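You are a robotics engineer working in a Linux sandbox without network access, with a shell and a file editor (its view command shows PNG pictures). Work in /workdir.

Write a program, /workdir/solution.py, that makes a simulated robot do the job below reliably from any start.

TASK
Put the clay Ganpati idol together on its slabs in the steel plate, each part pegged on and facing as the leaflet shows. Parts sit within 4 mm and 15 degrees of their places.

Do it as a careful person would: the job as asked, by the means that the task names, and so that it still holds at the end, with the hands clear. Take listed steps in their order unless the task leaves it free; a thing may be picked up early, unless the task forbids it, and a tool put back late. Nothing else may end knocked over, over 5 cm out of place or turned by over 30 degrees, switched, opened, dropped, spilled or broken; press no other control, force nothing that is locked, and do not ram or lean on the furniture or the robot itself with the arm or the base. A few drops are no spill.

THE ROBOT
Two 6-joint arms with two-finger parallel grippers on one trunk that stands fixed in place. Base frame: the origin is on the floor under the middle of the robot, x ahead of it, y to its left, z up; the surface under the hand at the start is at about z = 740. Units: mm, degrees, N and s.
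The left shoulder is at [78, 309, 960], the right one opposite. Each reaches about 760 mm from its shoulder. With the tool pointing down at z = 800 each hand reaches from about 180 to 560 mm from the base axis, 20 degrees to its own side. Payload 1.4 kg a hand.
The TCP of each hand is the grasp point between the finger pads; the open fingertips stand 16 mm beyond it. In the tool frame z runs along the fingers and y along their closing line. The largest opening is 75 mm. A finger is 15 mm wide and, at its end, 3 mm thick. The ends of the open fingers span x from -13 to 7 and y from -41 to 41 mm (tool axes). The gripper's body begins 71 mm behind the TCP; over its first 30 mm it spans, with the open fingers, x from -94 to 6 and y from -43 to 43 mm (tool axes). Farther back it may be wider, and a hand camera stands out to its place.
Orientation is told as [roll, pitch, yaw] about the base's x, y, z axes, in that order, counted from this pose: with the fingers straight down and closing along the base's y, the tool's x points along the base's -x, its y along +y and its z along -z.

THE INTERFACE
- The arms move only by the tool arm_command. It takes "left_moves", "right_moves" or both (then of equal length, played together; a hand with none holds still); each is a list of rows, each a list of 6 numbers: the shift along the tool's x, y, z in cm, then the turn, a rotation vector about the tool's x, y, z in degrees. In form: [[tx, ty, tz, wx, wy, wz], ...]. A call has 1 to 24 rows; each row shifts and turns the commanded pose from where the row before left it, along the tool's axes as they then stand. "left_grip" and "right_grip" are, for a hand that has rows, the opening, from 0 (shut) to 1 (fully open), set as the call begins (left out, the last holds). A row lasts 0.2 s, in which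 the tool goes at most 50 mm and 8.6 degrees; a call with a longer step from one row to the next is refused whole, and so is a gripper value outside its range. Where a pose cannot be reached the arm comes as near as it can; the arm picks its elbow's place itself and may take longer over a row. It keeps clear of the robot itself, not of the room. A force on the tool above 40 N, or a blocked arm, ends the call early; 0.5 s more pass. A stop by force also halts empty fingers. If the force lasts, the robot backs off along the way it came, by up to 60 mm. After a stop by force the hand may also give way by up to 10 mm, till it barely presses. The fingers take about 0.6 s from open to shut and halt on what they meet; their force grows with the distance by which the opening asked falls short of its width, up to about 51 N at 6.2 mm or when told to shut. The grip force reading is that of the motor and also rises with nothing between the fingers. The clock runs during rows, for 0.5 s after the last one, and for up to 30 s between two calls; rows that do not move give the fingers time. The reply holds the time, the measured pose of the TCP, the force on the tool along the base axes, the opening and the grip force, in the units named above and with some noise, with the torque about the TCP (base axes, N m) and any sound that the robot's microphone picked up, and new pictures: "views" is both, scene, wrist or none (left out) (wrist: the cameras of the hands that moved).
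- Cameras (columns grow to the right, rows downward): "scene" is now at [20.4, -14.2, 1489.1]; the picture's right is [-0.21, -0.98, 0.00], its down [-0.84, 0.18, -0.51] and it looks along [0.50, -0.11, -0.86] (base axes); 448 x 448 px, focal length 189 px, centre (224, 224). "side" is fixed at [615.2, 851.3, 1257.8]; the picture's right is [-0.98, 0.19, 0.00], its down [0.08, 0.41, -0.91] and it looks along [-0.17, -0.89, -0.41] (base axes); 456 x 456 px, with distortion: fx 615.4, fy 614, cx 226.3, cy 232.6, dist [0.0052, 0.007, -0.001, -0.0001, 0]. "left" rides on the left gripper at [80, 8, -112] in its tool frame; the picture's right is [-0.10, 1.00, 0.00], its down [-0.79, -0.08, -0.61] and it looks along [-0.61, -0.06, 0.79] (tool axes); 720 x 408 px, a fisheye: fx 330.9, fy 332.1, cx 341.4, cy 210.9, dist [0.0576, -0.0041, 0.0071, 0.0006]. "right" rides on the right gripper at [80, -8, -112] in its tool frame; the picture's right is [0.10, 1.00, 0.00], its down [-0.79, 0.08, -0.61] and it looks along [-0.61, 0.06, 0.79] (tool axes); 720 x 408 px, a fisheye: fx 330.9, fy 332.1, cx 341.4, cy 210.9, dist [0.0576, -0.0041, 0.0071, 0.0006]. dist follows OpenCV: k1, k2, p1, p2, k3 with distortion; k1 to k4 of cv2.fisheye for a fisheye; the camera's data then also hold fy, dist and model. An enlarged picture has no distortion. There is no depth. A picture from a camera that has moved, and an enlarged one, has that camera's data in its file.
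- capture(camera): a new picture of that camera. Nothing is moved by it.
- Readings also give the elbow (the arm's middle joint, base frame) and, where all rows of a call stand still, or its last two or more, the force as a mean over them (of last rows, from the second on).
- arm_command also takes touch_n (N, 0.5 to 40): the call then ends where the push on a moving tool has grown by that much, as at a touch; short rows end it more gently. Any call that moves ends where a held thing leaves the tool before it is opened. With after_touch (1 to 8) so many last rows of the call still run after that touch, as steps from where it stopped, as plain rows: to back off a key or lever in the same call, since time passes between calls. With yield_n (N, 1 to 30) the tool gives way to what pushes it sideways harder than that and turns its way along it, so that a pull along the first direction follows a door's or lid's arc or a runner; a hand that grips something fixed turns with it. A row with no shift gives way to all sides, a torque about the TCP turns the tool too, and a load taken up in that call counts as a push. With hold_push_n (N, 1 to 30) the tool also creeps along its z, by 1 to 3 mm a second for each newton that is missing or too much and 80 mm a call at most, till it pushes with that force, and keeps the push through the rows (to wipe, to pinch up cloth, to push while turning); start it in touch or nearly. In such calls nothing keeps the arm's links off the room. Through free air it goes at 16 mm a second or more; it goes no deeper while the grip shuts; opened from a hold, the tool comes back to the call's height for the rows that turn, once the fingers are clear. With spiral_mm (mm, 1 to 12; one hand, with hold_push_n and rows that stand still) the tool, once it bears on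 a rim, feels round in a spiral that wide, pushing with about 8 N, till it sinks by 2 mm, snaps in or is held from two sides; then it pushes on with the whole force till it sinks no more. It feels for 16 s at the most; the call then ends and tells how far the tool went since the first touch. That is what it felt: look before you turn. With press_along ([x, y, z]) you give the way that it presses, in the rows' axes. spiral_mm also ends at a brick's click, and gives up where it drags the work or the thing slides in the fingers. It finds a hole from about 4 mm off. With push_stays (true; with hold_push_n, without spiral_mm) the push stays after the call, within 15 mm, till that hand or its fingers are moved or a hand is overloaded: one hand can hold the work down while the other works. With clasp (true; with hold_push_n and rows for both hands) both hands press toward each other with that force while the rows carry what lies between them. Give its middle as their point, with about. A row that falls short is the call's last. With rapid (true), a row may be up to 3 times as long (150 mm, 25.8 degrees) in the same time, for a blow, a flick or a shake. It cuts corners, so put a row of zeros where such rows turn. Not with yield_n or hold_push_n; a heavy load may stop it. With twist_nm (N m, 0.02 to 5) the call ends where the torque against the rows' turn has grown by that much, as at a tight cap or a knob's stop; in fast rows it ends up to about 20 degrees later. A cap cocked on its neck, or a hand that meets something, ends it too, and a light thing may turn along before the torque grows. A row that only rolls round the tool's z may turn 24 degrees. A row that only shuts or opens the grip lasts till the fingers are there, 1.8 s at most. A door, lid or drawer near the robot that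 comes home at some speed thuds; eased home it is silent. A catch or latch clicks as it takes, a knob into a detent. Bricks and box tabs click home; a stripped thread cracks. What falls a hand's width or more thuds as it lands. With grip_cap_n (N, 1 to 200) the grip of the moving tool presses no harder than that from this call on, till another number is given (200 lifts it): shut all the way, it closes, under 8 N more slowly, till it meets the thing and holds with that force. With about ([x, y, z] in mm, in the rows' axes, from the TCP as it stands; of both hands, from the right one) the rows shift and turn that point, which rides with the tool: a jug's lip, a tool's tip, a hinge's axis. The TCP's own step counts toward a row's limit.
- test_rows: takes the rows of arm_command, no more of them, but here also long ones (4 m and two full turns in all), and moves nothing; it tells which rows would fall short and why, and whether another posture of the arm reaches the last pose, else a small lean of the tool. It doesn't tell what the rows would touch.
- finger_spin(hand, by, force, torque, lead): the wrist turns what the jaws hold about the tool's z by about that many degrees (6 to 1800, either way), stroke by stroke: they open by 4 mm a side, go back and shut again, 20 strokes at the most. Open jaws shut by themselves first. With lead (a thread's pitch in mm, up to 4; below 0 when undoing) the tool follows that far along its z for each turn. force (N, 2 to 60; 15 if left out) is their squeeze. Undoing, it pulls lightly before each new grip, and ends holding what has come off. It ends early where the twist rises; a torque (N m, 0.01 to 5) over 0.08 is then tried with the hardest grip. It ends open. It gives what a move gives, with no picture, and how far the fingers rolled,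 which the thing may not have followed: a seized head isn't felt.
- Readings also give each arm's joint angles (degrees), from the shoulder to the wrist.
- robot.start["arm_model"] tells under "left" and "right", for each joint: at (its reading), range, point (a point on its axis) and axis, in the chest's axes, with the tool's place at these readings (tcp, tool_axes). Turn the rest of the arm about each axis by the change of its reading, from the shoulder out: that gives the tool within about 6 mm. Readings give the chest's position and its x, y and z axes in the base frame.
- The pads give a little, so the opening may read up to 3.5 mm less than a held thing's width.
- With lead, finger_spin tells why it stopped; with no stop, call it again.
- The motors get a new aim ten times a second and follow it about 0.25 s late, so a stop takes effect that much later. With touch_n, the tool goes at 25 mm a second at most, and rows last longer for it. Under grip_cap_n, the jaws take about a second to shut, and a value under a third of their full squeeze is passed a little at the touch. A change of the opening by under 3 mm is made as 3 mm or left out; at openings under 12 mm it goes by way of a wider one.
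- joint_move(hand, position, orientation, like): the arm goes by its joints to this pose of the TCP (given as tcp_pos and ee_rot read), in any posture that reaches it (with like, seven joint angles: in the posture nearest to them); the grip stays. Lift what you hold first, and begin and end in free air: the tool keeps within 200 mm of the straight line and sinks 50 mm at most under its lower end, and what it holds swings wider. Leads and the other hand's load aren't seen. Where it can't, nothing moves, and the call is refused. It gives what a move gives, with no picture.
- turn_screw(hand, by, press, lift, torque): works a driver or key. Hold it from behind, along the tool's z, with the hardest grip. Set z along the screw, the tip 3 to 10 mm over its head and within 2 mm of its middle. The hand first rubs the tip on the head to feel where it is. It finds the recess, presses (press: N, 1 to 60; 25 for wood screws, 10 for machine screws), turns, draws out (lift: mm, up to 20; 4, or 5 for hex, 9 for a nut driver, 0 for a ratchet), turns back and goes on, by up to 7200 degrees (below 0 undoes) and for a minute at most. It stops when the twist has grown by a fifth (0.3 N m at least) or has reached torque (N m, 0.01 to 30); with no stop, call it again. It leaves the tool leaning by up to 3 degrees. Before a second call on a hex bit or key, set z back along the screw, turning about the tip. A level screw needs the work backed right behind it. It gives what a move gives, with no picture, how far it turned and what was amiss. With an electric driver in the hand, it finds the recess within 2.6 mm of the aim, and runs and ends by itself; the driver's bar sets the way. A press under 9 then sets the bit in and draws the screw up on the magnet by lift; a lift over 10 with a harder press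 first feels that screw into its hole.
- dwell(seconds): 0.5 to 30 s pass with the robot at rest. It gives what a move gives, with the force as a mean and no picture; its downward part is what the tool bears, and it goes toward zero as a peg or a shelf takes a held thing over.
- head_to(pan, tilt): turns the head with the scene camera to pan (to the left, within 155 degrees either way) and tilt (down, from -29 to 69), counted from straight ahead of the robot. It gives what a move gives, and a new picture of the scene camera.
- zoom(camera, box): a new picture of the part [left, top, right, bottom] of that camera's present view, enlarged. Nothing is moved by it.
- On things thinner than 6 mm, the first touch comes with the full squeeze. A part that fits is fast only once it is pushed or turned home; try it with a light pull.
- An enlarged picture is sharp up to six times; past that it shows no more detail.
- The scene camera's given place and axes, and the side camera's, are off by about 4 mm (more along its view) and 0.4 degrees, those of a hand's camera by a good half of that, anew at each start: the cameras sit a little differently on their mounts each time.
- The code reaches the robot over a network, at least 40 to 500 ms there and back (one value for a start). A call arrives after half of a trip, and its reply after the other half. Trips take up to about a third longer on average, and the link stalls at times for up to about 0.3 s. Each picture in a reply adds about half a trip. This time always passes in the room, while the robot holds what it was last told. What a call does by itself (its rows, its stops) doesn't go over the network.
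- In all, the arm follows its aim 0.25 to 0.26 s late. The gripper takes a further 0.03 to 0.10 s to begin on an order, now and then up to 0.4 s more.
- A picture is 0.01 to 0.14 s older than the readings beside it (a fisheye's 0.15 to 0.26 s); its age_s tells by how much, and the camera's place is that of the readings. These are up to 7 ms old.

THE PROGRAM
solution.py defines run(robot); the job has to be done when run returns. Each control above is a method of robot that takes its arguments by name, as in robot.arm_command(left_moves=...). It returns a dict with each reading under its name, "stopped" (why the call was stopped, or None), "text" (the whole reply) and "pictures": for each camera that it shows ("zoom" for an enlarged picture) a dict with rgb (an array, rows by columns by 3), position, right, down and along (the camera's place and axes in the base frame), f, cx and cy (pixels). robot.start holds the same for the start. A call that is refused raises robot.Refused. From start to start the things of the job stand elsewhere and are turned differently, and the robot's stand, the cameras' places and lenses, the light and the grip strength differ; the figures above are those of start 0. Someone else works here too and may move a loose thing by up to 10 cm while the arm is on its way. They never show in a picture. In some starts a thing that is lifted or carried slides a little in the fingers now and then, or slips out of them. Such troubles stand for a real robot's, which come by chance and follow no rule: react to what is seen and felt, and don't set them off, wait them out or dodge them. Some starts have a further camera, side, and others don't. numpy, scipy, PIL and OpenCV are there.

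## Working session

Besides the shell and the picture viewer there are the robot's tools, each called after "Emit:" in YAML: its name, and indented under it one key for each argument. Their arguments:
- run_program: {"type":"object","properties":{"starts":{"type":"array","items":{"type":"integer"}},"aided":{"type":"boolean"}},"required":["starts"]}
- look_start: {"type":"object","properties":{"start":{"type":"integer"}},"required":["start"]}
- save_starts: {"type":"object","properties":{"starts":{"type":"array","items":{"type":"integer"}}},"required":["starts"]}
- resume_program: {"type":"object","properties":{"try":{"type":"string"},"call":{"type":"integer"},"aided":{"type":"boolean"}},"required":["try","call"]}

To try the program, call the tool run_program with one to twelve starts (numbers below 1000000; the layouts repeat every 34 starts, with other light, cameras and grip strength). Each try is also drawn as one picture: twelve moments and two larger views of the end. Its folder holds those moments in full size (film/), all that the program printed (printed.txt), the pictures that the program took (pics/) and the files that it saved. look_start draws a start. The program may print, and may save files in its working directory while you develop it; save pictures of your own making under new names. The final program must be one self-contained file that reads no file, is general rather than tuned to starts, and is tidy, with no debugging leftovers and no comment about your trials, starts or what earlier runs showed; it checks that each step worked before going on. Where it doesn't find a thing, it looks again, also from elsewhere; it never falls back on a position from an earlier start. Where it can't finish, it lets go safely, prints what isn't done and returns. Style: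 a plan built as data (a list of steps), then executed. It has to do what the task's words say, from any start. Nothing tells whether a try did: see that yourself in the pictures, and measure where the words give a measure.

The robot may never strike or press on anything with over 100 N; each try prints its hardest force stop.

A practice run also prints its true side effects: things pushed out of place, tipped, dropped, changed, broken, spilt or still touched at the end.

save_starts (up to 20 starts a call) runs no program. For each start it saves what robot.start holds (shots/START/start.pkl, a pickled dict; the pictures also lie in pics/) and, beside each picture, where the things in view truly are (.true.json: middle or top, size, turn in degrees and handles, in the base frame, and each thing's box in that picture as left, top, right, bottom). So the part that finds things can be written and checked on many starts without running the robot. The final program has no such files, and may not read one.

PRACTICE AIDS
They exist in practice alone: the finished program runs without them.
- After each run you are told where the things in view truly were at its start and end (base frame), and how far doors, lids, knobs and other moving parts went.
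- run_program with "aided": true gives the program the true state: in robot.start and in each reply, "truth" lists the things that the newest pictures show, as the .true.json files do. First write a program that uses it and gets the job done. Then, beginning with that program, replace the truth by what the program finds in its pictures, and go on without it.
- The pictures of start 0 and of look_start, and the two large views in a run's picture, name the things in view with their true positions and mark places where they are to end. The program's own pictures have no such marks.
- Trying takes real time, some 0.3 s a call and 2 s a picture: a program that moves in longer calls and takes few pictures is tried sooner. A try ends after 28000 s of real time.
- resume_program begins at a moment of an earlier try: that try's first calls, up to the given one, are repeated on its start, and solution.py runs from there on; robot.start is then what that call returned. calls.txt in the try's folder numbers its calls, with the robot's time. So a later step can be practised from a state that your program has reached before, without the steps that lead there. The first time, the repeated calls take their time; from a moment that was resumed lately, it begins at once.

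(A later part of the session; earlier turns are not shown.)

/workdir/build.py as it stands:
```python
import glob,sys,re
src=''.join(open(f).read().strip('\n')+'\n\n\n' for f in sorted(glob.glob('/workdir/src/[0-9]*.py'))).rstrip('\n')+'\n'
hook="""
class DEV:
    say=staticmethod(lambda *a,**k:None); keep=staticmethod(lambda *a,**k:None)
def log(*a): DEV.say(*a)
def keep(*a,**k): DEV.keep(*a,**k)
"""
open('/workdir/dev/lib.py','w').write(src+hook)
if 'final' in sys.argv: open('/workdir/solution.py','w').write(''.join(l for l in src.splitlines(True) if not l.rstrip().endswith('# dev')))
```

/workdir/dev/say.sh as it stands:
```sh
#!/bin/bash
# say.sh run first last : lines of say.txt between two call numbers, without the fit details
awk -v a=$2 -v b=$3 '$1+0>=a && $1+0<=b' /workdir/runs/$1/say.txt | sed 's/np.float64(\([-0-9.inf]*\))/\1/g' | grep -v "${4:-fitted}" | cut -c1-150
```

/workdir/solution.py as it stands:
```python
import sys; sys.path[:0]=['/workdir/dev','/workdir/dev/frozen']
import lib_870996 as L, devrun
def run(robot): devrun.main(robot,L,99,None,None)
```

Emit:
run_program:
  starts: [156,157,158,159,160,161,162,163,164,165]

```text
start 156: the program ran to its end; ended at 3279 s after 2047 calls; force stops 0; side effects: none; picture: runs/030_start156/film.png
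truly, at the start (base frame, mm): idol base middle [432.0, -133.0, 760.0], turned -91.0 degrees; belly ball middle [428.0, 90.0, 780.0], turned -90.0 degrees; chest piece middle [459.0, -347.0, 773.0], turned 44.0 degrees; right leg middle [296.0, 84.0, 769.0], turned 161.0 degrees; blessing arm middle [344.0, 246.0, 776.0], turned -152.0 degrees; bolster middle [323.0, 328.0, 751.0], turned -99.0 degrees; ear middle [457.0, 314.0, 745.0], turned -108.0 degrees; left leg middle [328.0, -378.0, 769.0], turned -162.0 degrees; open-handed arm middle [302.0, -481.0, 776.0], turned -90.0 degrees; bolster middle [408.0, -514.0, 763.0], turned -11.0 degrees; ear middle [462.0, -535.0, 773.0], turned -124.0 degrees; elephant head middle [602.0, 188.0, 767.0], turned -74.0 degrees; trunk middle [624.0, 15.0, 756.0], turned -2.0 degrees; crown middle [630.0, -398.0, 762.0], turned 80.0 degrees; little modak middle [282.0, -534.0, 763.0], turned -6.0 degrees; little mouse middle [506.0, 303.0, 748.0], turned 161.0 degrees
truly, at the end (base frame, mm): idol base middle [432.0, -133.0, 760.0], turned -91.0 degrees; belly ball middle [444.0, -133.0, 795.0], turned -92.0 degrees; chest piece middle [445.0, -133.0, 831.0], turned -90.0 degrees; right leg middle [421.0, -95.0, 784.0], turned -93.0 degrees; blessing arm middle [425.0, -80.0, 814.0], turned -91.0 degrees; bolster middle [479.0, -77.0, 778.0], turned 89.0 degrees; ear middle [448.0, -86.0, 860.0], turned 88.0 degrees; left leg middle [420.0, -170.0, 784.0], turned -91.0 degrees; open-handed arm middle [414.0, -184.0, 814.0], turned -91.0 degrees; bolster middle [476.0, -190.0, 778.0], turned 89.0 degrees; ear middle [448.0, -179.0, 861.0], turned -88.0 degrees; elephant head middle [443.0, -133.0, 866.0], turned -90.0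 degrees; trunk middle [420.0, -142.0, 835.0], turned -90.0 degrees; crown middle [445.0, -132.0, 901.0], turned 115.0 degrees; little modak middle [386.0, -182.0, 810.0], turned -47.0 degrees; little mouse middle [361.0, -167.0, 764.0], turned -91.0 degrees
The idol is put together.

start 157: the program ran to its end; ended at 3678 s after 2309 calls; force stops 0; side effects: none; picture: runs/030_start157/film.png
truly, at the start (base frame, mm): idol base middle [460.0, -238.0, 760.0], turned -91.0 degrees; belly ball middle [478.0, -10.0, 780.0], turned -90.0 degrees; chest piece middle [482.0, -465.0, 773.0], turned 3.0 degrees; right leg middle [357.0, 7.0, 769.0], turned -84.0 degrees; blessing arm middle [419.0, 249.0, 764.0], turned 126.0 degrees; bolster middle [423.0, 181.0, 763.0], turned 62.0 degrees; ear middle [345.0, 175.0, 773.0], turned -160.0 degrees; left leg middle [345.0, -477.0, 769.0], turned -120.0 degrees; open-handed arm middle [352.0, -581.0, 776.0], turned -90.0 degrees; bolster middle [527.0, -532.0, 763.0], turned 113.0 degrees; ear middle [545.0, -629.0, 773.0], turned 38.0 degrees; elephant head middle [656.0, 154.0, 767.0], turned 150.0 degrees; trunk middle [653.0, 43.0, 756.0], turned 5.0 degrees; crown middle [573.0, -460.0, 774.0], turned -90.0 degrees; little modak middle [428.0, -650.0, 763.0], turned -62.0 degrees; little mouse middle [485.0, 232.0, 749.0], turned 44.0 degrees
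truly, at the end (base frame, mm): idol base middle [460.0, -238.0, 760.0], turned -91.0 degrees; belly ball middle [472.0, -239.0, 795.0], turned -91.0 degrees; chest piece middle [473.0, -239.0, 831.0], turned -92.0 degrees; right leg middle [449.0, -200.0, 784.0], turned -90.0 degrees; blessing arm middle [452.0, -185.0, 814.0], turned -91.0 degrees; bolster middle [504.0, -295.0, 778.0], turned 89.0 degrees; ear middle [475.0, -192.0, 860.0], turned 94.0 degrees; left leg middle [449.0, -276.0, 784.0], turned -91.0 degrees; open-handed arm middle [443.0, -292.0, 814.0], turned -90.0 degrees; bolster middle [506.0, -183.0, 778.0], turned -90.0 degrees; ear middle [474.0, -286.0, 860.0], turned -91.0 degrees; elephant head middle [471.0, -239.0, 866.0], turned -90.0 degrees; trunk middle [448.0, -248.0, 835.0], turned -92.0 degrees; crown middle [474.0, -239.0, 901.0], turned -56.0 degrees; little modak middle [414.0, -290.0, 810.0], turned -32.0 degrees; little mouse middle [390.0, -274.0, 764.0], turned -91.0 degrees
right bolster: the right arm stopped in row 5 (right hand): the held thing left the tool; the commanded pose is now the measured one
blessing arm: it has slid in the fingers
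halo: it is not where it was seen
The idol is put together.

start 158: the program ran to its end; ended at 2581 s after 1920 calls; force stops 0; side effects: none; picture: runs/030_start158/film.png
truly, at the start (base frame, mm): idol base middle [433.0, -140.0, 760.0], turned -90.0 degrees; belly ball middle [411.0, 89.0, 780.0], turned -94.0 degrees; chest piece middle [416.0, -394.0, 773.0], turned 179.0 degrees; right leg middle [291.0, 114.0, 769.0], turned -88.0 degrees; blessing arm middle [469.0, 319.0, 764.0], turned 8.0 degrees; bolster middle [305.0, 195.0, 763.0], turned 135.0 degrees; ear middle [322.0, 354.0, 745.0], turned -30.0 degrees; left leg middle [313.0, -363.0, 769.0], turned 98.0 degrees; open-handed arm middle [302.0, -481.0, 776.0], turned -90.0 degrees; bolster middle [435.0, -483.0, 763.0], turned 129.0 degrees; ear middle [492.0, -496.0, 773.0], turned -52.0 degrees; elephant head middle [627.0, 152.0, 767.0], turned -17.0 degrees; trunk middle [595.0, 130.0, 756.0], turned 24.0 degrees; crown middle [627.0, -400.0, 762.0], turned 86.0 degrees; little modak middle [475.0, -551.0, 763.0], turned 132.0 degrees; little mouse middle [248.0, 238.0, 761.0], turned -64.0 degrees
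truly, at the end (base frame, mm): idol base middle [433.0, -140.0, 760.0], turned -90.0 degrees; belly ball middle [445.0, -140.0, 795.0], turned -93.0 degrees; chest piece middle [446.0, -140.0, 831.0], turned -89.0 degrees; right leg middle [422.0, -101.0, 784.0], turned -86.0 degrees; blessing arm middle [424.0, -86.0, 814.0], turned -90.0 degrees; bolster middle [479.0, -84.0, 778.0], turned 92.0 degrees; ear middle [448.0, -187.0, 860.0], turned -90.0 degrees; left leg middle [421.0, -178.0, 784.0], turned -91.0 degrees; open-handed arm middle [415.0, -193.0, 814.0], turned -90.0 degrees; bolster middle [478.0, -196.0, 778.0], turned -91.0 degrees; ear middle [448.0, -92.0, 860.0], turned 89.0 degrees; elephant head middle [444.0, -139.0, 866.0], turned -88.0 degrees; trunk middle [421.0, -149.0, 835.0], turned -88.0 degrees; crown middle [446.0, -139.0, 901.0], turned 96.0 degrees; little modak middle [386.0, -191.0, 810.0], turned 81.0 degrees; little mouse middle [363.0, -176.0, 764.0], turned -87.0 degrees
head: it is not where it was seen
The idol is put together.

start 159: the program ran to its end; ended at 5402 s after 3855 calls; force stops 0; side effects: none; picture: runs/030_start159/film.png
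truly, at the start (base frame, mm): idol base middle [436.0, -99.0, 760.0], turned -89.0 degrees; belly ball middle [478.0, 140.0, 780.0], turned -90.0 degrees; chest piece middle [478.0, -335.0, 773.0], turned -78.0 degrees; right leg middle [346.0, 167.0, 769.0], turned -53.0 degrees; blessing arm middle [385.0, 375.0, 764.0], turned 124.0 degrees; bolster middle [325.0, 286.0, 763.0], turned -143.0 degrees; ear middle [519.0, 235.0, 773.0], turned -132.0 degrees; left leg middle [355.0, -334.0, 769.0], turned -137.0 degrees; open-handed arm middle [352.0, -431.0, 776.0], turned -90.0 degrees; bolster middle [426.0, -426.0, 763.0], turned 98.0 degrees; ear middle [516.0, -424.0, 773.0], turned 30.0 degrees; elephant head middle [591.0, 196.0, 778.0], turned -52.0 degrees; trunk middle [646.0, 324.0, 752.0], turned 5.0 degrees; crown middle [656.0, -350.0, 762.0], turned 139.0 degrees; little modak middle [540.0, -540.0, 749.0], turned 6.0 degrees; little mouse middle [443.0, 364.0, 749.0], turned 100.0 degrees
truly, at the end (base frame, mm): idol base middle [437.0, -100.0, 760.0], turned -89.0 degrees; belly ball middle [448.0, -99.0, 795.0], turned -53.0 degrees; chest piece middle [327.0, -104.0, 765.0], turned -100.0 degrees; right leg middle [429.0, -55.0, 784.0], turned -64.0 degrees; blessing arm middle [425.0, -40.0, 814.0], turned -59.0 degrees; bolster middle [481.0, -43.0, 778.0], turned 91.0 degrees; ear middle [339.0, -156.0, 757.0], turned 124.0 degrees; left leg middle [426.0, -138.0, 784.0], turned -90.0 degrees; open-handed arm middle [390.0, -157.0, 792.0], turned -18.0 degrees; bolster middle [482.0, -155.0, 778.0], turned 92.0 degrees; ear middle [405.0, -217.0, 755.0], turned 127.0 degrees; elephant head middle [378.0, -164.0, 779.0], turned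 -114.0 degrees; trunk middle [403.0, -188.0, 798.0], turned -117.0 degrees; crown middle [377.0, -207.0, 769.0], turned -54.0 degrees; little modak middle [371.0, -135.0, 779.0], turned 151.0 degrees; little mouse middle [371.0, -140.0, 765.0], turned -171.0 degrees
trunk: the fingers did not close on it as they should
chest: it does not sit as it should
blessing arm: it does not sit as it should
head: it does not sit as it should
trunk: it does not sit as it should
right ear: it does not sit as it should
left ear: it does not sit as it should
crown: it does not sit as it should
chest: it is nowhere to be seen
blessing arm: it does not sit as it should

start 160: the program ran to its end; ended at 3328 s after 2369 calls; force stops 0; side effects: none; picture: runs/030_start160/film.png
truly, at the start (base frame, mm): idol base middle [446.0, -139.0, 760.0], turned -90.0 degrees; belly ball middle [478.0, 90.0, 780.0], turned -90.0 degrees; chest piece middle [439.0, -397.0, 773.0], turned 179.0 degrees; right leg middle [301.0, 101.0, 769.0], turned 118.0 degrees; blessing arm middle [313.0, 317.0, 764.0], turned -114.0 degrees; bolster middle [450.0, 299.0, 759.0], turned -88.0 degrees; ear middle [468.0, 225.0, 773.0], turned 77.0 degrees; left leg middle [339.0, -407.0, 769.0], turned 118.0 degrees; open-handed arm middle [352.0, -481.0, 776.0], turned -90.0 degrees; bolster middle [424.0, -513.0, 763.0], turned -104.0 degrees; ear middle [505.0, -526.0, 773.0], turned -139.0 degrees; elephant head middle [592.0, 134.0, 778.0], turned -17.0 degrees; trunk middle [701.0, 226.0, 756.0], turned 115.0 degrees; crown middle [670.0, -462.0, 762.0], turned 179.0 degrees; little modak middle [361.0, -568.0, 763.0], turned -165.0 degrees; little mouse middle [373.0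, 234.0, 761.0], turned 180.0 degrees
truly, at the end (base frame, mm): idol base middle [446.0, -140.0, 760.0], turned -90.0 degrees; belly ball middle [458.0, -140.0, 795.0], turned -90.0 degrees; chest piece middle [459.0, -140.0, 831.0], turned -86.0 degrees; right leg middle [435.0, -102.0, 784.0], turned -90.0 degrees; blessing arm middle [438.0, -87.0, 814.0], turned -89.0 degrees; bolster middle [491.0, -83.0, 778.0], turned -91.0 degrees; ear middle [459.0, -93.0, 860.0], turned 88.0 degrees; left leg middle [436.0, -177.0, 784.0], turned -90.0 degrees; open-handed arm middle [430.0, -192.0, 814.0], turned -92.0 degrees; bolster middle [492.0, -196.0, 778.0], turned 91.0 degrees; ear middle [463.0, -186.0, 861.0], turned -89.0 degrees; elephant head middle [456.0, -140.0, 866.0], turned -91.0 degrees; trunk middle [434.0, -149.0, 835.0], turned -89.0 degrees; crown middle [459.0, -140.0, 901.0], turned -146.0 degrees; little modak middle [401.0, -190.0, 810.0], turned 176.0 degrees; little mouse middle [377.0, -177.0, 764.0], turned -89.0 degrees
left ear: it does not sit as it should
crown: the fingers did not close on it as they should
The idol is put together.

start 161: the program ran to its end; ended at 3515 s after 2191 calls; force stops 0; side effects: none; picture: runs/030_start161/film.png
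truly, at the start (base frame, mm): idol base middle [433.0, -240.0, 760.0], turned -90.0 degrees; belly ball middle [437.0, -11.0, 780.0], turned -90.0 degrees; chest piece middle [410.0, -477.0, 773.0], turned 5.0 degrees; right leg middle [289.0, 30.0, 769.0], turned -98.0 degrees; blessing arm middle [319.0, 99.0, 776.0], turned -90.0 degrees; bolster middle [323.0, 225.0, 751.0], turned 74.0 degrees; ear middle [401.0, 214.0, 745.0], turned 141.0 degrees; left leg middle [297.0, -451.0, 769.0], turned -73.0 degrees; open-handed arm middle [284.0, -573.0, 776.0], turned -95.0 degrees; bolster middle [367.0, -584.0, 763.0], turned 154.0 degrees; ear middle [428.0, -567.0, 773.0], turned 56.0 degrees; elephant head middle [526.0, 42.0, 778.0], turned 76.0 degrees; trunk middle [622.0, 152.0, 746.0], turned -88.0 degrees; crown middle [515.0, -471.0, 774.0], turned -95.0 degrees; little modak middle [343.0, -708.0, 748.0], turned 83.0 degrees; little mouse middle [415.0, 166.0, 761.0], turned 173.0 degrees
truly, at the end (base frame, mm): idol base middle [433.0, -240.0, 760.0], turned -90.0 degrees; belly ball middle [444.0, -240.0, 795.0], turned -90.0 degrees; chest piece middle [444.0, -240.0, 831.0], turned -89.0 degrees; right leg middle [423.0, -201.0, 784.0], turned -84.0 degrees; blessing arm middle [425.0, -185.0, 814.0], turned -90.0 degrees; bolster middle [478.0, -296.0, 778.0], turned -89.0 degrees; ear middle [447.0, -287.0, 860.0], turned -90.0 degrees; left leg middle [421.0, -277.0, 784.0], turned -90.0 degrees; open-handed arm middle [415.0, -293.0, 814.0], turned -89.0 degrees; bolster middle [478.0, -184.0, 778.0], turned -90.0 degrees; ear middle [445.0, -193.0, 860.0], turned 93.0 degrees; elephant head middle [442.0, -239.0, 866.0], turned -91.0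 degrees; trunk middle [419.0, -248.0, 835.0], turned -91.0 degrees; crown middle [444.0, -239.0, 901.0], turned -55.0 degrees; little modak middle [385.0, -292.0, 810.0], turned -28.0 degrees; little mouse middle [363.0, -277.0, 764.0], turned -90.0 degrees
right ear: it does not sit as it should
right ear: it does not sit as it should
The idol is put together.

start 162: the program ran to its end; ended at 2602 s after 1886 calls; force stops 0; side effects: none; picture: runs/030_start162/film.png
truly, at the start (base frame, mm): idol base middle [469.0, -139.0, 760.0], turned -92.0 degrees; belly ball middle [478.0, 90.0, 780.0], turned -90.0 degrees; chest piece middle [473.0, -354.0, 773.0], turned 107.0 degrees; right leg middle [357.0, 107.0, 769.0], turned -84.0 degrees; blessing arm middle [361.0, 201.0, 776.0], turned -90.0 degrees; bolster middle [315.0, 311.0, 751.0], turned -4.0 degrees; ear middle [374.0, 305.0, 751.0], turned 152.0 degrees; left leg middle [355.0, -356.0, 769.0], turned -63.0 degrees; open-handed arm middle [352.0, -481.0, 776.0], turned -90.0 degrees; bolster middle [532.0, -452.0, 763.0], turned 173.0 degrees; ear middle [524.0, -526.0, 773.0], turned 57.0 degrees; elephant head middle [556.0, 131.0, 778.0], turned 10.0 degrees; trunk middle [647.0, 79.0, 756.0], turned 32.0 degrees; crown middle [573.0, -360.0, 774.0], turned -90.0 degrees; little modak middle [385.0, -549.0, 763.0], turned 29.0 degrees; little mouse middle [464.0, 285.0, 761.0], turned -101.0 degrees
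truly, at the end (base frame, mm): idol base middle [469.0, -139.0, 760.0], turned -92.0 degrees; belly ball middle [481.0, -140.0, 795.0], turned -91.0 degrees; chest piece middle [481.0, -139.0, 831.0], turned -91.0 degrees; right leg middle [459.0, -100.0, 784.0], turned -89.0 degrees; blessing arm middle [462.0, -85.0, 814.0], turned -92.0 degrees; bolster middle [513.0, -196.0, 778.0], turned -91.0 degrees; ear middle [485.0, -92.0, 860.0], turned 88.0 degrees; left leg middle [456.0, -176.0, 784.0], turned -91.0 degrees; open-handed arm middle [450.0, -191.0, 814.0], turned -94.0 degrees; bolster middle [516.0, -85.0, 778.0], turned -91.0 degrees; ear middle [482.0, -187.0, 860.0], turned -91.0 degrees; elephant head middle [479.0, -139.0, 866.0], turned -91.0 degrees; trunk middle [455.0, -147.0, 835.0], turned -91.0 degrees; crown middle [481.0, -139.0, 901.0], turned -116.0 degrees; little modak middle [421.0, -187.0, 810.0], turned 8.0 degrees; little mouse middle [399.0, -173.0, 764.0], turned -91.0 degrees
left ear: it has slid in the fingers
The idol is put together.

start 163: the program ran to its end; ended at 4832 s after 2877 calls; force stops 0; side effects: none; picture: runs/030_start163/film.png
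truly, at the start (base frame, mm): idol base middle [505.0, -52.0, 760.0], turned 91.0 degrees; belly ball middle [528.0, 190.0, 780.0], turned -90.0 degrees; chest piece middle [528.0, -285.0, 773.0], turned -78.0 degrees; right leg middle [354.0, 169.0, 769.0], turned 103.0 degrees; blessing arm middle [477.0, 311.0, 776.0], turned -83.0 degrees; bolster middle [392.0, 403.0, 751.0], turned -1.0 degrees; ear middle [472.0, 467.0, 745.0], turned 57.0 degrees; left leg middle [410.0, -291.0, 769.0], turned 101.0 degrees; open-handed arm middle [402.0, -381.0, 776.0], turned -90.0 degrees; bolster middle [517.0, -388.0, 763.0], turned -18.0 degrees; ear middle [580.0, -394.0, 773.0], turned -132.0 degrees; elephant head middle [733.0, 239.0, 767.0], turned 82.0 degrees; trunk middle [669.0, 207.0, 763.0], turned -10.0 degrees; crown middle [623.0, -260.0, 774.0], turned -90.0 degrees; little modak middle [350.0, -427.0, 763.0], turned -78.0 degrees; little mouse middle [554.0, 433.0, 749.0], turned -46.0 degrees
truly, at the end (base frame, mm): idol base middle [505.0, -52.0, 760.0], turned 91.0 degrees; belly ball middle [493.0, -52.0, 795.0], turned -149.0 degrees; chest piece middle [493.0, -53.0, 831.0], turned 90.0 degrees; right leg middle [517.0, -90.0, 784.0], turned 91.0 degrees; blessing arm middle [514.0, -105.0, 814.0], turned 91.0 degrees; bolster middle [459.0, 3.0, 778.0], turned -89.0 degrees; ear middle [491.0, -6.0, 860.0], turned 91.0 degrees; left leg middle [516.0, -14.0, 784.0], turned 91.0 degrees; open-handed arm middle [521.0, 0.0, 814.0], turned 90.0 degrees; bolster middle [461.0, -109.0, 778.0], turned 92.0 degrees; ear middle [490.0, -100.0, 860.0], turned -91.0 degrees; elephant head middle [495.0, -53.0, 866.0], turned 90.0 degrees; trunk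 middle [518.0, -44.0, 835.0], turned 89.0 degrees; crown middle [493.0, -54.0, 901.0], turned -74.0 degrees; little modak middle [550.0, -1.0, 810.0], turned -139.0 degrees; little mouse middle [574.0, -14.0, 764.0], turned 92.0 degrees
mouse: the fingers did not close on it as they should
open-handed arm: it has slid in the fingers
left ear: the left arm stopped in row 13 (left hand): the held thing left the tool; the commanded pose is now the measured one
right ear: it does not sit as it should
left ear: the fingers did not close on it as they should
left ear: the fingers did not close on it as they should
left ear: the fingers did not close on it as they should
left ear: the fingers did not close on it as they should
left ear: the fingers did not close on it as they should
The idol is put together.

start 164: the program ran to its end; ended at 3560 s after 2341 calls; force stops 0; side effects: none; picture: runs/030_start164/film.png
truly, at the start (base frame, mm): idol base middle [397.0, -34.0, 760.0], turned -92.0 degrees; belly ball middle [428.0, 190.0, 780.0], turned -90.0 degrees; chest piece middle [464.0, -294.0, 773.0], turned 10.0 degrees; right leg middle [307.0, 207.0, 769.0], turned -84.0 degrees; blessing arm middle [357.0, 338.0, 776.0], turned 0.0 degrees; bolster middle [437.0, 428.0, 751.0], turned -88.0 degrees; ear middle [423.0, 378.0, 773.0], turned 18.0 degrees; left leg middle [355.0, -297.0, 769.0], turned -169.0 degrees; open-handed arm middle [316.0, -379.0, 776.0], turned -89.0 degrees; bolster middle [414.0, -396.0, 763.0], turned 122.0 degrees; ear middle [469.0, -428.0, 773.0], turned -143.0 degrees; elephant head middle [521.0, 201.0, 778.0], turned -100.0 degrees; trunk middle [579.0, 312.0, 760.0], turned -160.0 degrees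; crown middle [629.0, -323.0, 762.0], turned 87.0 degrees; little modak middle [269.0, -468.0, 763.0], turned -77.0 degrees; little mouse middle [476.0, 315.0, 761.0], turned 157.0 degrees
truly, at the end (base frame, mm): idol base middle [397.0, -34.0, 760.0], turned -92.0 degrees; belly ball middle [409.0, -34.0, 795.0], turned -92.0 degrees; chest piece middle [409.0, -35.0, 831.0], turned -90.0 degrees; right leg middle [386.0, 4.0, 784.0], turned -91.0 degrees; blessing arm middle [390.0, 19.0, 814.0], turned -90.0 degrees; bolster middle [444.0, 21.0, 778.0], turned 90.0 degrees; ear middle [412.0, 13.0, 860.0], turned 87.0 degrees; left leg middle [384.0, -72.0, 784.0], turned -94.0 degrees; open-handed arm middle [377.0, -88.0, 814.0], turned -90.0 degrees; bolster middle [440.0, -91.0, 778.0], turned -91.0 degrees; ear middle [411.0, -81.0, 861.0], turned -92.0 degrees; elephant head middle [407.0, -35.0, 866.0], turned -93.0 degrees; trunk middle [384.0, -42.0, 835.0], turned -93.0 degrees; crown middle [410.0, -34.0, 901.0], turned 163.0 degrees; little modak middle [348.0, -86.0, 810.0], turned -170.0 degrees; little mouse middle [326.0, -69.0, 764.0], turned -91.0 degrees
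left bolster: it has slipped out of the fingers
trunk: there is no way to take it
trunk: there is no way to take it
trunk: there is no way to take it
crown: the right arm stopped in row 7 (right hand): the held thing left the tool; the commanded pose is now the measured one
crown: it is not where it was seen
The idol is put together.

start 165: the program ran to its end; ended at 4178 s after 2416 calls; force stops 0; side effects: none; picture: runs/030_start165/film.png
truly, at the start (base frame, mm): idol base middle [516.0, -183.0, 760.0], turned -90.0 degrees; belly ball middle [528.0, 40.0, 780.0], turned -90.0 degrees; chest piece middle [528.0, -435.0, 773.0], turned -78.0 degrees; right leg middle [359.0, 25.0, 769.0], turned -108.0 degrees; blessing arm middle [356.0, 171.0, 776.0], turned 60.0 degrees; bolster middle [534.0, 157.0, 763.0], turned 0.0 degrees; ear middle [384.0, 279.0, 745.0], turned -23.0 degrees; left leg middle [390.0, -433.0, 769.0], turned 97.0 degrees; open-handed arm middle [402.0, -531.0, 776.0], turned -90.0 degrees; bolster middle [491.0, -530.0, 763.0], turned 118.0 degrees; ear middle [591.0, -490.0, 773.0], turned -61.0 degrees; elephant head middle [697.0, 141.0, 766.0], turned 55.0 degrees; trunk middle [624.0, 121.0, 765.0], turned -102.0 degrees; crown middle [623.0, -410.0, 774.0], turned -90.0 degrees; little modak middle [434.0, -643.0, 747.0], turned -126.0 degrees; little mouse middle [587.0, 262.0, 748.0], turned -14.0 degrees
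truly, at the end (base frame, mm): idol base middle [516.0, -183.0, 760.0], turned -90.0 degrees; belly ball middle [528.0, -183.0, 795.0], turned -92.0 degrees; chest piece middle [528.0, -183.0, 831.0], turned -90.0 degrees; right leg middle [504.0, -145.0, 784.0], turned -90.0 degrees; blessing arm middle [508.0, -131.0, 814.0], turned -90.0 degrees; bolster middle [561.0, -127.0, 778.0], turned -88.0 degrees; ear middle [530.0, -230.0, 860.0], turned -91.0 degrees; left leg middle [505.0, -221.0, 784.0], turned -90.0 degrees; open-handed arm middle [499.0, -236.0, 814.0], turned -90.0 degrees; bolster middle [561.0, -238.0, 778.0], turned -89.0 degrees; ear middle [531.0, -135.0, 860.0], turned 89.0 degrees; elephant head middle [526.0, -182.0, 866.0], turned -91.0 degrees; trunk middle [503.0, -191.0, 835.0], turned -91.0 degrees; crown middle [529.0, -182.0, 901.0], turned -70.0 degrees; little modak middle [471.0, -235.0, 810.0], turned -91.0 degrees; little mouse middle [446.0, -220.0, 764.0], turned -90.0 degrees
head: it is not where it was seen
head: it is not where it was seen
head: it is not where it was seen
right ear: the fingers met something on their way
The idol is put together.
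```

```bash
cd /workdir && grep "TROUBLE\|PICK\|STOPPED\|AUDIT" runs/030_start159/say.txt | cut -c1-330 | tail -22
```

```text
1427 t2036 TROUBLE trunk the fingers did not close on it as they should
1444 t2058 PICK trunk right 9 53 
1549 t2207 PICK ear left 5 36 
1641 t2334 PICK ear right 14 36 
1715 t2453 PICK ear left 5 48 
1808 t2586 PICK crown right 43 48 
1908 t2722 PICK modak right 20 37 
1977 t2839 PICK modak left 19 30 
2118 t3047 PICK halo right 17 71 
2198 t3186 PICK halo left 10 48 
2434 t3533 AUDIT right bolster 0.72 [0.3 0.6]; left bolster 0.88 [0.5 0.9]; belly 0.68 [0.2 1. ]; right leg 0.84 [ 9.4 30.1]; left leg 0.86 [1.  0.7]; mouse 0.86 [0.6 0.8]; chest 0.28 [3.7 5.8]; blessing arm 0.67 [ 8.1 46.2]; open-handed arm 0.93 [3.4 6.2]; head 0.43 [3.1 2.7]; trunk 0.19 [ 5.4 15.6]; right ear 0.26 [ 8.5 10.8];
2434 t3533 TROUBLE chest unseated True
2434 t3533 TROUBLE blessing arm unseated False
2434 t3533 TROUBLE head unseated True
2434 t3533 TROUBLE trunk unseated True
2434 t3533 TROUBLE right ear unseated True
2434 t3533 TROUBLE left ear unseated True
2434 t3533 TROUBLE crown unseated True
3077 t4358 TROUBLE chest it is nowhere to be seen
3091 t4374 PICK blessing_arm left 20 36 
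3255 t4621 AUDIT blessing arm 0.50 [6.5 0.4];
3255 t4621 TROUBLE blessing arm unseated False
```

```bash
cd /workdir && bash dev/say.sh 030_start159 2198 2436 "fitted\|way " | cut -c1-140; python dev/show.py 030_start159 2434
```

```text
2198 t3186 seen halo True 0.85 [ 0.4  1.4 -4. ]
2198 t3186 direct [(3.2, 'left')]
2198 t3186 PICK halo left 10 48 
2203 t3200 arrived 4.0
2206 t3202 sighted 0.72 [-0.3  2.2 -0.4] [-0. -0. -0.]
2214 t3212 sighted 0.68 [-0.1 -0.1 -0.5] [0.2 0.1 0.2]
2226 t3227 gripped 10.2 8.9 39.5 [-0.6  1.5 -1.7]
2234 t3240 STATE halo cpu 468
2234 t3240 onward [(1.4, 'seat')]
2240 t3248 arrived 1.3
2244 t3256 arrived 3.5
2252 t3264 shares 0.71 0.91 [ 47.  116.5]
2258 t3272 shares 0.69 0.91 [ 47.7 116.2]
2264 t3280 arrived 3.9
2274 t3293 arrived 0.6
2280 t3297 shares 0.54 0.8 [33.1  3.9]
2287 t3306 shares 0.56 0.78 [14.4  3. ]
2305 t3341 lowered 14.48 []
2308 t3342 shares 0.49 0.81 [14.3  4.7]
2314 t3349 shares 0.49 0.75 [19.8  2. ]
2335 t3391 lowered 14.7 []
2339 t3393 shares 0.49 0.78 [12.9  3.3]
2346 t3402 shares 0.49 0.76 [17.3  2. ]
2365 t3442 lowered 13.05 []
2368 t3443 shares 0.52 0.79 [12.7  6.4]
2376 t3452 shares 0.54 0.79 [16.5  3.2]
2391 t3479 lowered -0.43 []
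2394 t3480 shares 0.59 0.85 [0.2 0.7]
2405 t3494 shares 0.66 0.84 [0.7 0.8]
2409 t3503 arrived 3.7
2413 t3506 arrived 3.0
2418 t3512 arrived 3.6
2424 t3521 arrived 2.5
2428 t3528 arrived 2.4
2432 t3532 arrived 1.0
2434 t3533 turned 0.84 [ 0.6  1.2 18.8]
2434 t3533 turned 0.59 [ 1.3  2.7 27.2]
2434 t3533 turned 0.67 [ 2.3 -2.1 29.4]
2434 t3533 turned 0.58 [-0.   0.3 21.4]
2434 t3533 turned 0.47 [ 1.7 -0.1 34.9]
2434 t3533 turned 0.9 [ 2.8  2.8 27. ]
2434 t3533 AUDIT right bolster 0.72 [0.3 0.6]; left bolster 0.88 [0.5 0.9]; belly 0.68 [0.2 1. ]; right leg 0.84 [ 9.4 30.1]; left leg 0.86 
2434 t3533 TROUBLE chest unseated True
2434 t3533 TROUBLE blessing arm unseated False
2434 t3533 TROUBLE head unseated True
2434 t3533 TROUBLE trunk unseated True
2434 t3533 TROUBLE right ear unseated True
2434 t3533 TROUBLE left ear unseated True
2434 t3533 TROUBLE crown unseated True
2434 t3533 STATE chest cpu 511
```

```bash
cd /workdir && python build.py final && python -m py_compile solution.py && grep -c "" solution.py && grep -n "log(\|keep(\|# dev\|DEV\|/workdir\|open(" solution.py | head; ls -la solution.py
```

```text
3725
744:    r, g, b = np.log(np.pad(np.moveaxis(rgb, 2, 0), ((0, 0), (0, -height % 16), (0, -width % 16)), 'edge')
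1094:    r, g, _ = np.moveaxis(np.log(cv2.GaussianBlur(plan.rgb, (0, 0), 1) + np.float32(8)), 2, 0)
1294:    warm = np.log(rgb[..., 0] / rgb[..., 2])
-rw-r--r-- 1 agent agent 213197 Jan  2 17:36 solution.py
```

```bash
cd /workdir && python dev/show.py 030_start159 2287 2308 2368 2405 2434; python dev/show.py 030_start159 c 2287 2306 | cut -c1-100
```

```text
2287 15.4 3.0178763060532927 -0.0 [ 0.6 -0.1 -2.2]
2288 13.1 1.3726322455223028 -0.7 [-2.1  2.7 -1.6]
2289 13.5 1.0423476810180612 -0.3 [-1.2  1.1 -2.7]
2290 13.7 2.466312684954308 -0.1 [ 1.1 -0.1 -1.9]
2291 13.7 1.2063693994301916 -0.1 [ 0.1  0.8 -1.8]
2292 14.1 0.7369940495737273 0.3 [-1.5  0.4 -2.4]
2293 13.7 1.9401410448571617 2.1 [ 1.6 -0.6  0.7]
2294 13.1 1.7574534484469762 1.5 [-2.6  1.7 -1.3]
2295 14.4 2.054639371087258 2.8 [ 3.6 -1.  -0.4]
2296 13.4 1.5088423591180569 4.0 [-0.7  0.8 -0.9]
2297 13.7 1.3376736480337696 4.3 [0.8 0.1 0.3]
2298 13.6 1.9541283309848108 4.2 [ 1.4  0.  -0.6]
2299 13.4 2.340256093188415 4.0 [0.5 0.2 0.6]
2300 13.7 3.0346340485202705 4.2 [-0.4  0.9 -1.1]
2301 13.7 3.138715071160459 4.3 [ 0.9 -1.5 -0.6]
2302 13.7 2.232358317632626 4.2 [-0.3  0.4 -1.4]
2303 13.6 2.380073927346321 4.2 [-1.1  0.5 -1.5]
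2304 13.9 2.3563128087875254 4.5 [-0.1 -0.8 -1.5]
```

View /workdir/tmp/a.png

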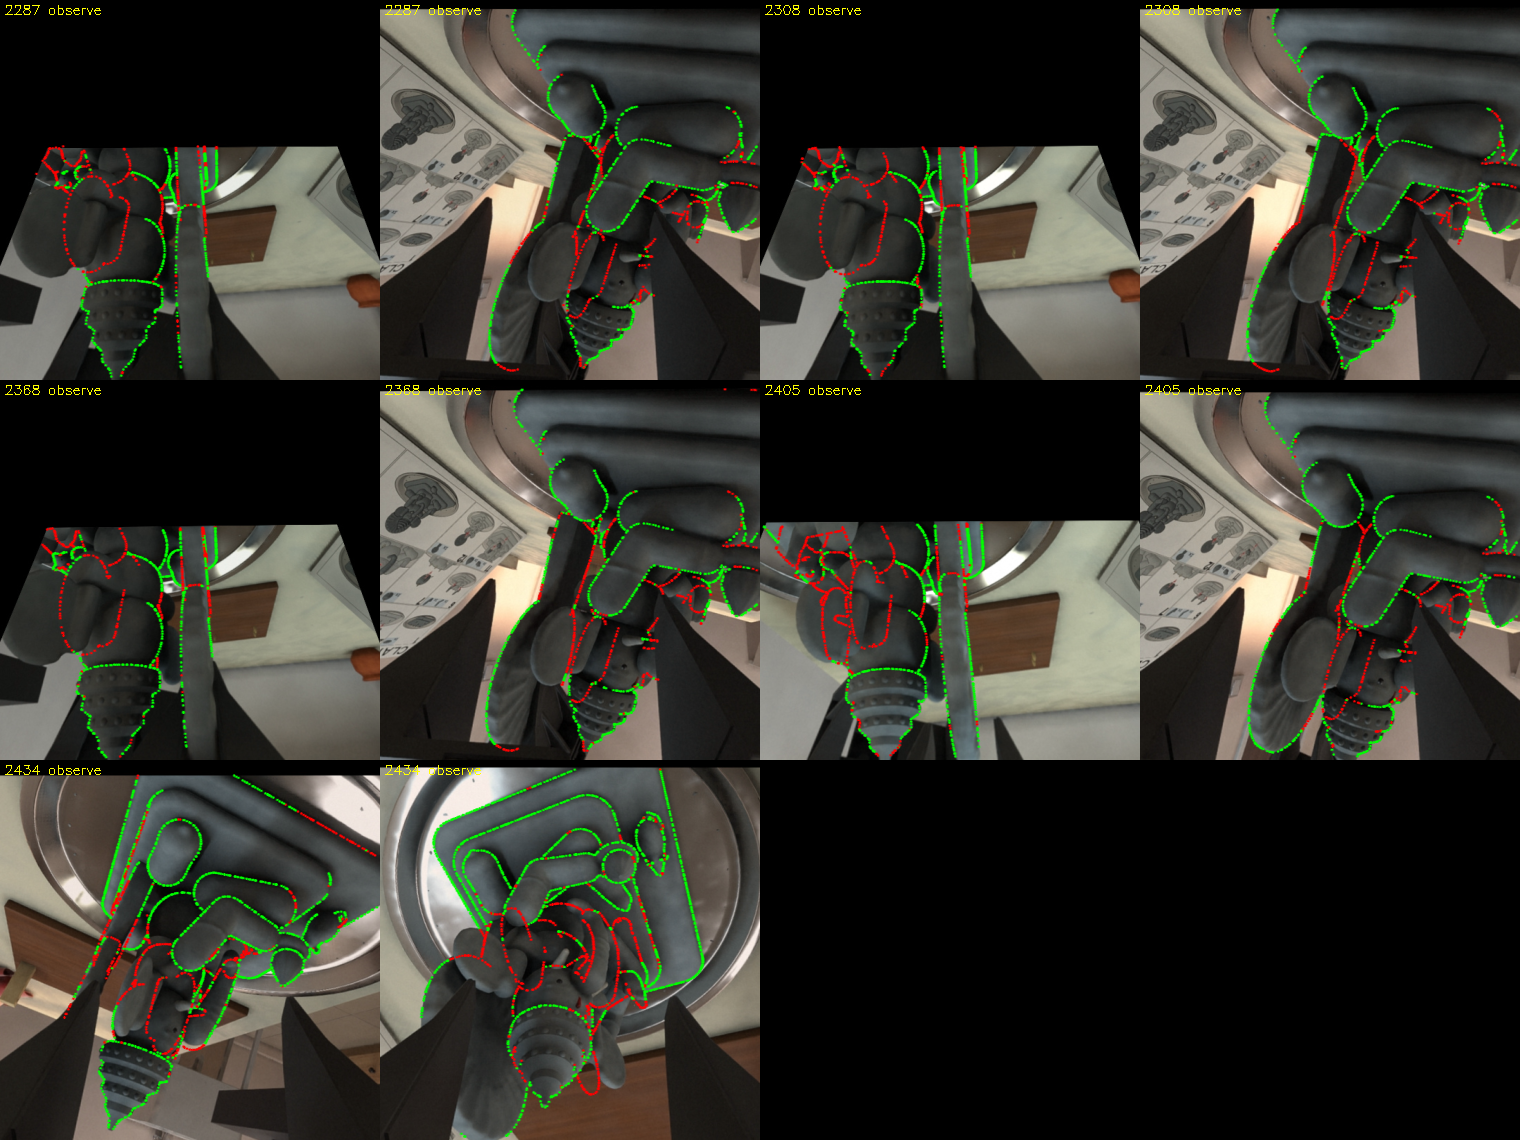

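```bash
cd /workdir && bash dev/say.sh 030_start159 1780 2200 "fitted\|way \|sighted\|detours\|direct" | cut -c1-110 | grep -v "arrived [0-6]\.\|STATE"
```

```text
1782 t2554 lowered 0.66 []
1786 t2556 shares 0.94 0.84 [0.4 0.4]
1796 t2569 shares 0.93 0.91 [2.8 3.9]
1808 t2586 seen crown False 0.84 [-3.4 -2.8 -1.5]
1808 t2586 PICK crown right 43 48 
1829 t2618 gripped 43.4 41.6 16.9 [ 0.  -1.7 -1.3]
1836 t2627 load 1 0.86 [0.3 0.8 0.6] [-0.  -2.3 -0.1] 41.6
1836 t2627 onward [(0.7, 'seat')]
1849 t2645 load 1 0.83 [-0.2 -0.1  0.2] [0.4 0.4 0.3] 41.6
1857 t2655 shares 0.79 0.89 [32.5  1.1]
1869 t2669 shares 0.85 0.92 [17.2  0.4]
1882 t2692 lowered 1.03 []
1885 t2693 shares 0.8 0.93 [-0.1  0.9]
1894 t2704 shares 0.79 0.92 [1.7 1.6]
1908 t2722 seen modak False 0.93 [-3.3 -4.1 -3.9]
1908 t2722 PICK modak right 20 37 
1924 t2761 gripped 19.9 18.4 16.9 [-0.  -0.3 -0.2]
1930 t2769 load 1 0.98 [-1.2 -0.  -0. ] [-0.2 -1.8 -1.4] 18.4
1930 t2769 onward [(35.0, 'rest'), (10.4, 'rest'), (11.1, 'rest')]
1942 t2788 load 1 0.97 [-0.4  0.   0.4] [-0.4 -1.1 -1.6] 18.4
1954 t2808 put down 0.03
1977 t2839 seen modak True 0.98 [ 0.1 -0.2 -4. ]
1977 t2839 PICK modak left 19 30 
1999 t2898 gripped 18.8 18.1 16.9 [-0.4  0.6 -0.1]
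2005 t2906 load 1 1.0 [0.2 0.1 0.3] [ 0.4  1.  -0.5] 18.1
2005 t2906 onward [(37.2, 'rest'), (15.2, 'pass')]
2015 t2920 load 1 1.0 [-0.7 -2.  -0.7] [ 3.2 -3.2  0. ] 18.1
2044 t2958 gripped 19.1 17.8 16.4 [-1.5 -0.7 -2.4]
2052 t2968 load 1 1.0 [0.9 0.3 0.5] [-0.6 -0.3 -0.1] 17.8
2052 t2968 onward [(0.8, 'seat')]
2060 t2977 load 1 0.99 [-0.3  0.2 -0. ] [-0.6 -1.8 -0. ] 17.8
2068 t2987 shares 0.97 0.91 [37.3  1.5]
2075 t2995 shares 0.99 0.92 [15.3  0.4]
2085 t3009 shares 0.96 0.92 [5.  0.3]
2089 t3013 shares 0.92 0.92 [3.4 0.4]
2092 t3018 lowered -0.52 [np.False_, np.False_]
2095 t3019 shares 0.8 0.79 [0.1 0.4]
2105 t3032 shares 0.68 0.92 [1.9 1.4]
2118 t3047 seen halo True 0.89 [ 0.  -0.5 -0.3]
2118 t3047 PICK halo right 17 71 
2125 t3068 arrived 9.6
2148 t3099 gripped 17.2 9.2 23.7 [-3.3 -3.1 -4.3]
2158 t3123 onward [(42.7, 'rest'), (13.1, 'rest'), (25.1, 'rest')]
2176 t3155 put down 3.72
2198 t3186 seen halo True 0.85 [ 0.4  1.4 -4. ]
2198 t3186 PICK halo left 10 48 
```

```bash
cd /workdir && python dev/show.py 030_start159 1894 2105 2252 2280
```

```text
(no output)
```

View /workdir/tmp/a.png

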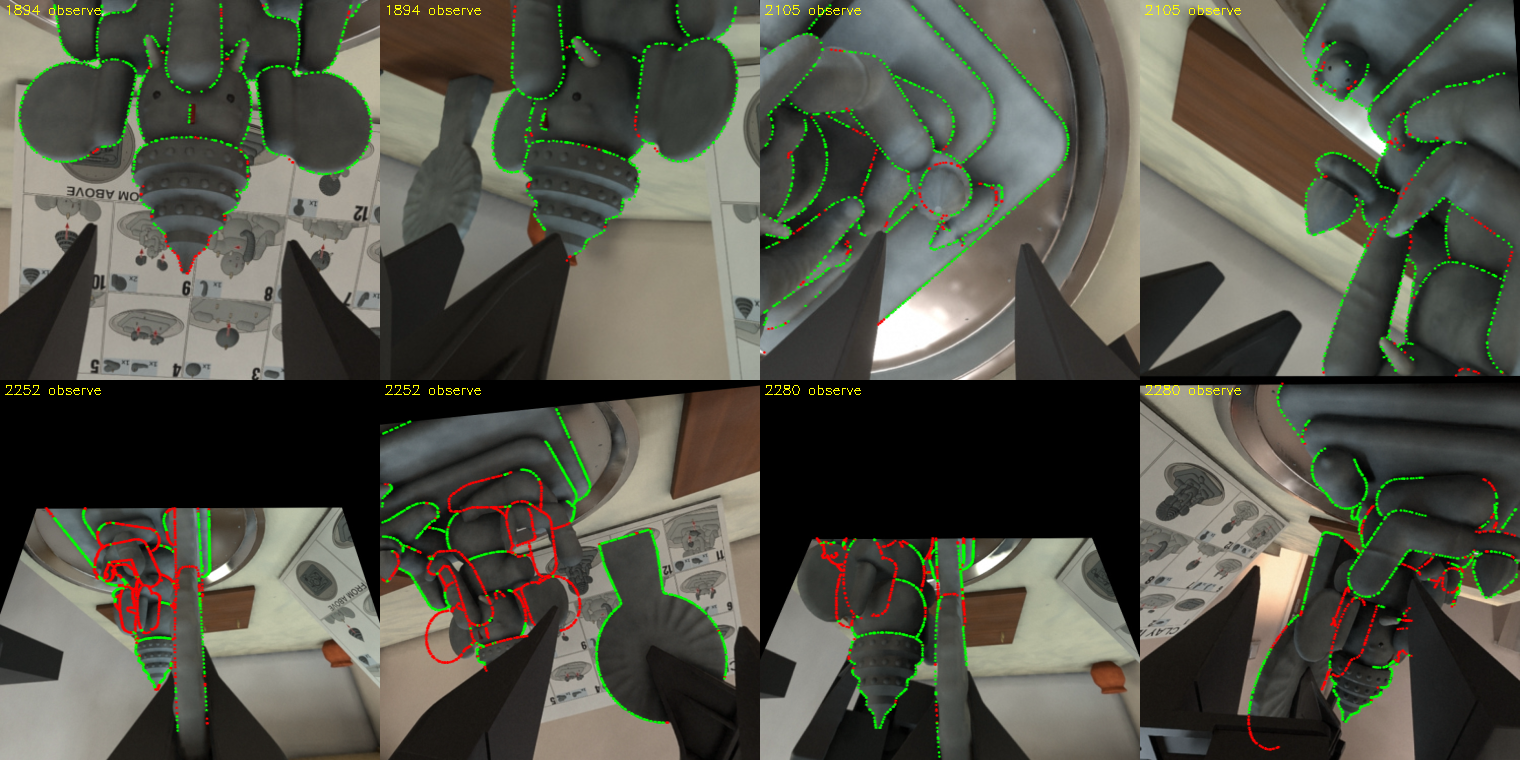

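```bash
cd /workdir && python build.py final && wc -l solution.py && python -c "import ast;ast.parse(open('solution.py').read())" && head -60 solution.py && ls runs | tail -15 && df -h /workdir | tail -1
```

```text
3725 solution.py
import base64
import contextlib
import copy
import functools
import itertools
import lzma
import re
from collections import Counter
from dataclasses import dataclass

import cv2
import numpy as np
from scipy import ndimage, sparse
from scipy.optimize import least_squares
from scipy.spatial import cKDTree
from scipy.spatial.distance import cdist
from scipy.spatial.transform import Rotation
from scipy.special import expit

HANDS = ('left', 'right')
SIDE = {'left': 1, 'right': -1}
X, Y, Z = np.eye(3)
TABLE = 740.0
RANDOM = np.random.default_rng(0)


class Trouble(Exception):
    """A step did not work out; the message tells what was seen or felt."""


class OutOfReach(Trouble):
    """The robot can't follow a way that was planned for it."""


class Upset(Trouble):
    """Something has happened that may have disturbed the idol."""


class Lost(Trouble):
    """A part was sought all over the table in vain."""


# ======================================================================== geometry

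def norm(v):
    return np.sqrt(np.einsum('...i,...i', v, v))


def unit(v):
    v = np.asarray(v, float)
    return v / (norm(v)[..., None] + 1e-12)


def turn(vector):
    """Rotation matrices from rotation vectors in degrees."""
    vector = np.radians(vector)
    return Rotation.from_rotvec(vector.reshape(-1, 3)).as_matrix().reshape(vector.shape + (3,))


def rot(axis, degrees):
028_start152
028_start153
028_start154
028_start155
029_start148
030_start156
030_start157
030_start158
030_start159
030_start160
030_start161
030_start162
030_start163
030_start164
030_start165
/dev/vda        252G   18G   64G  22% /
```

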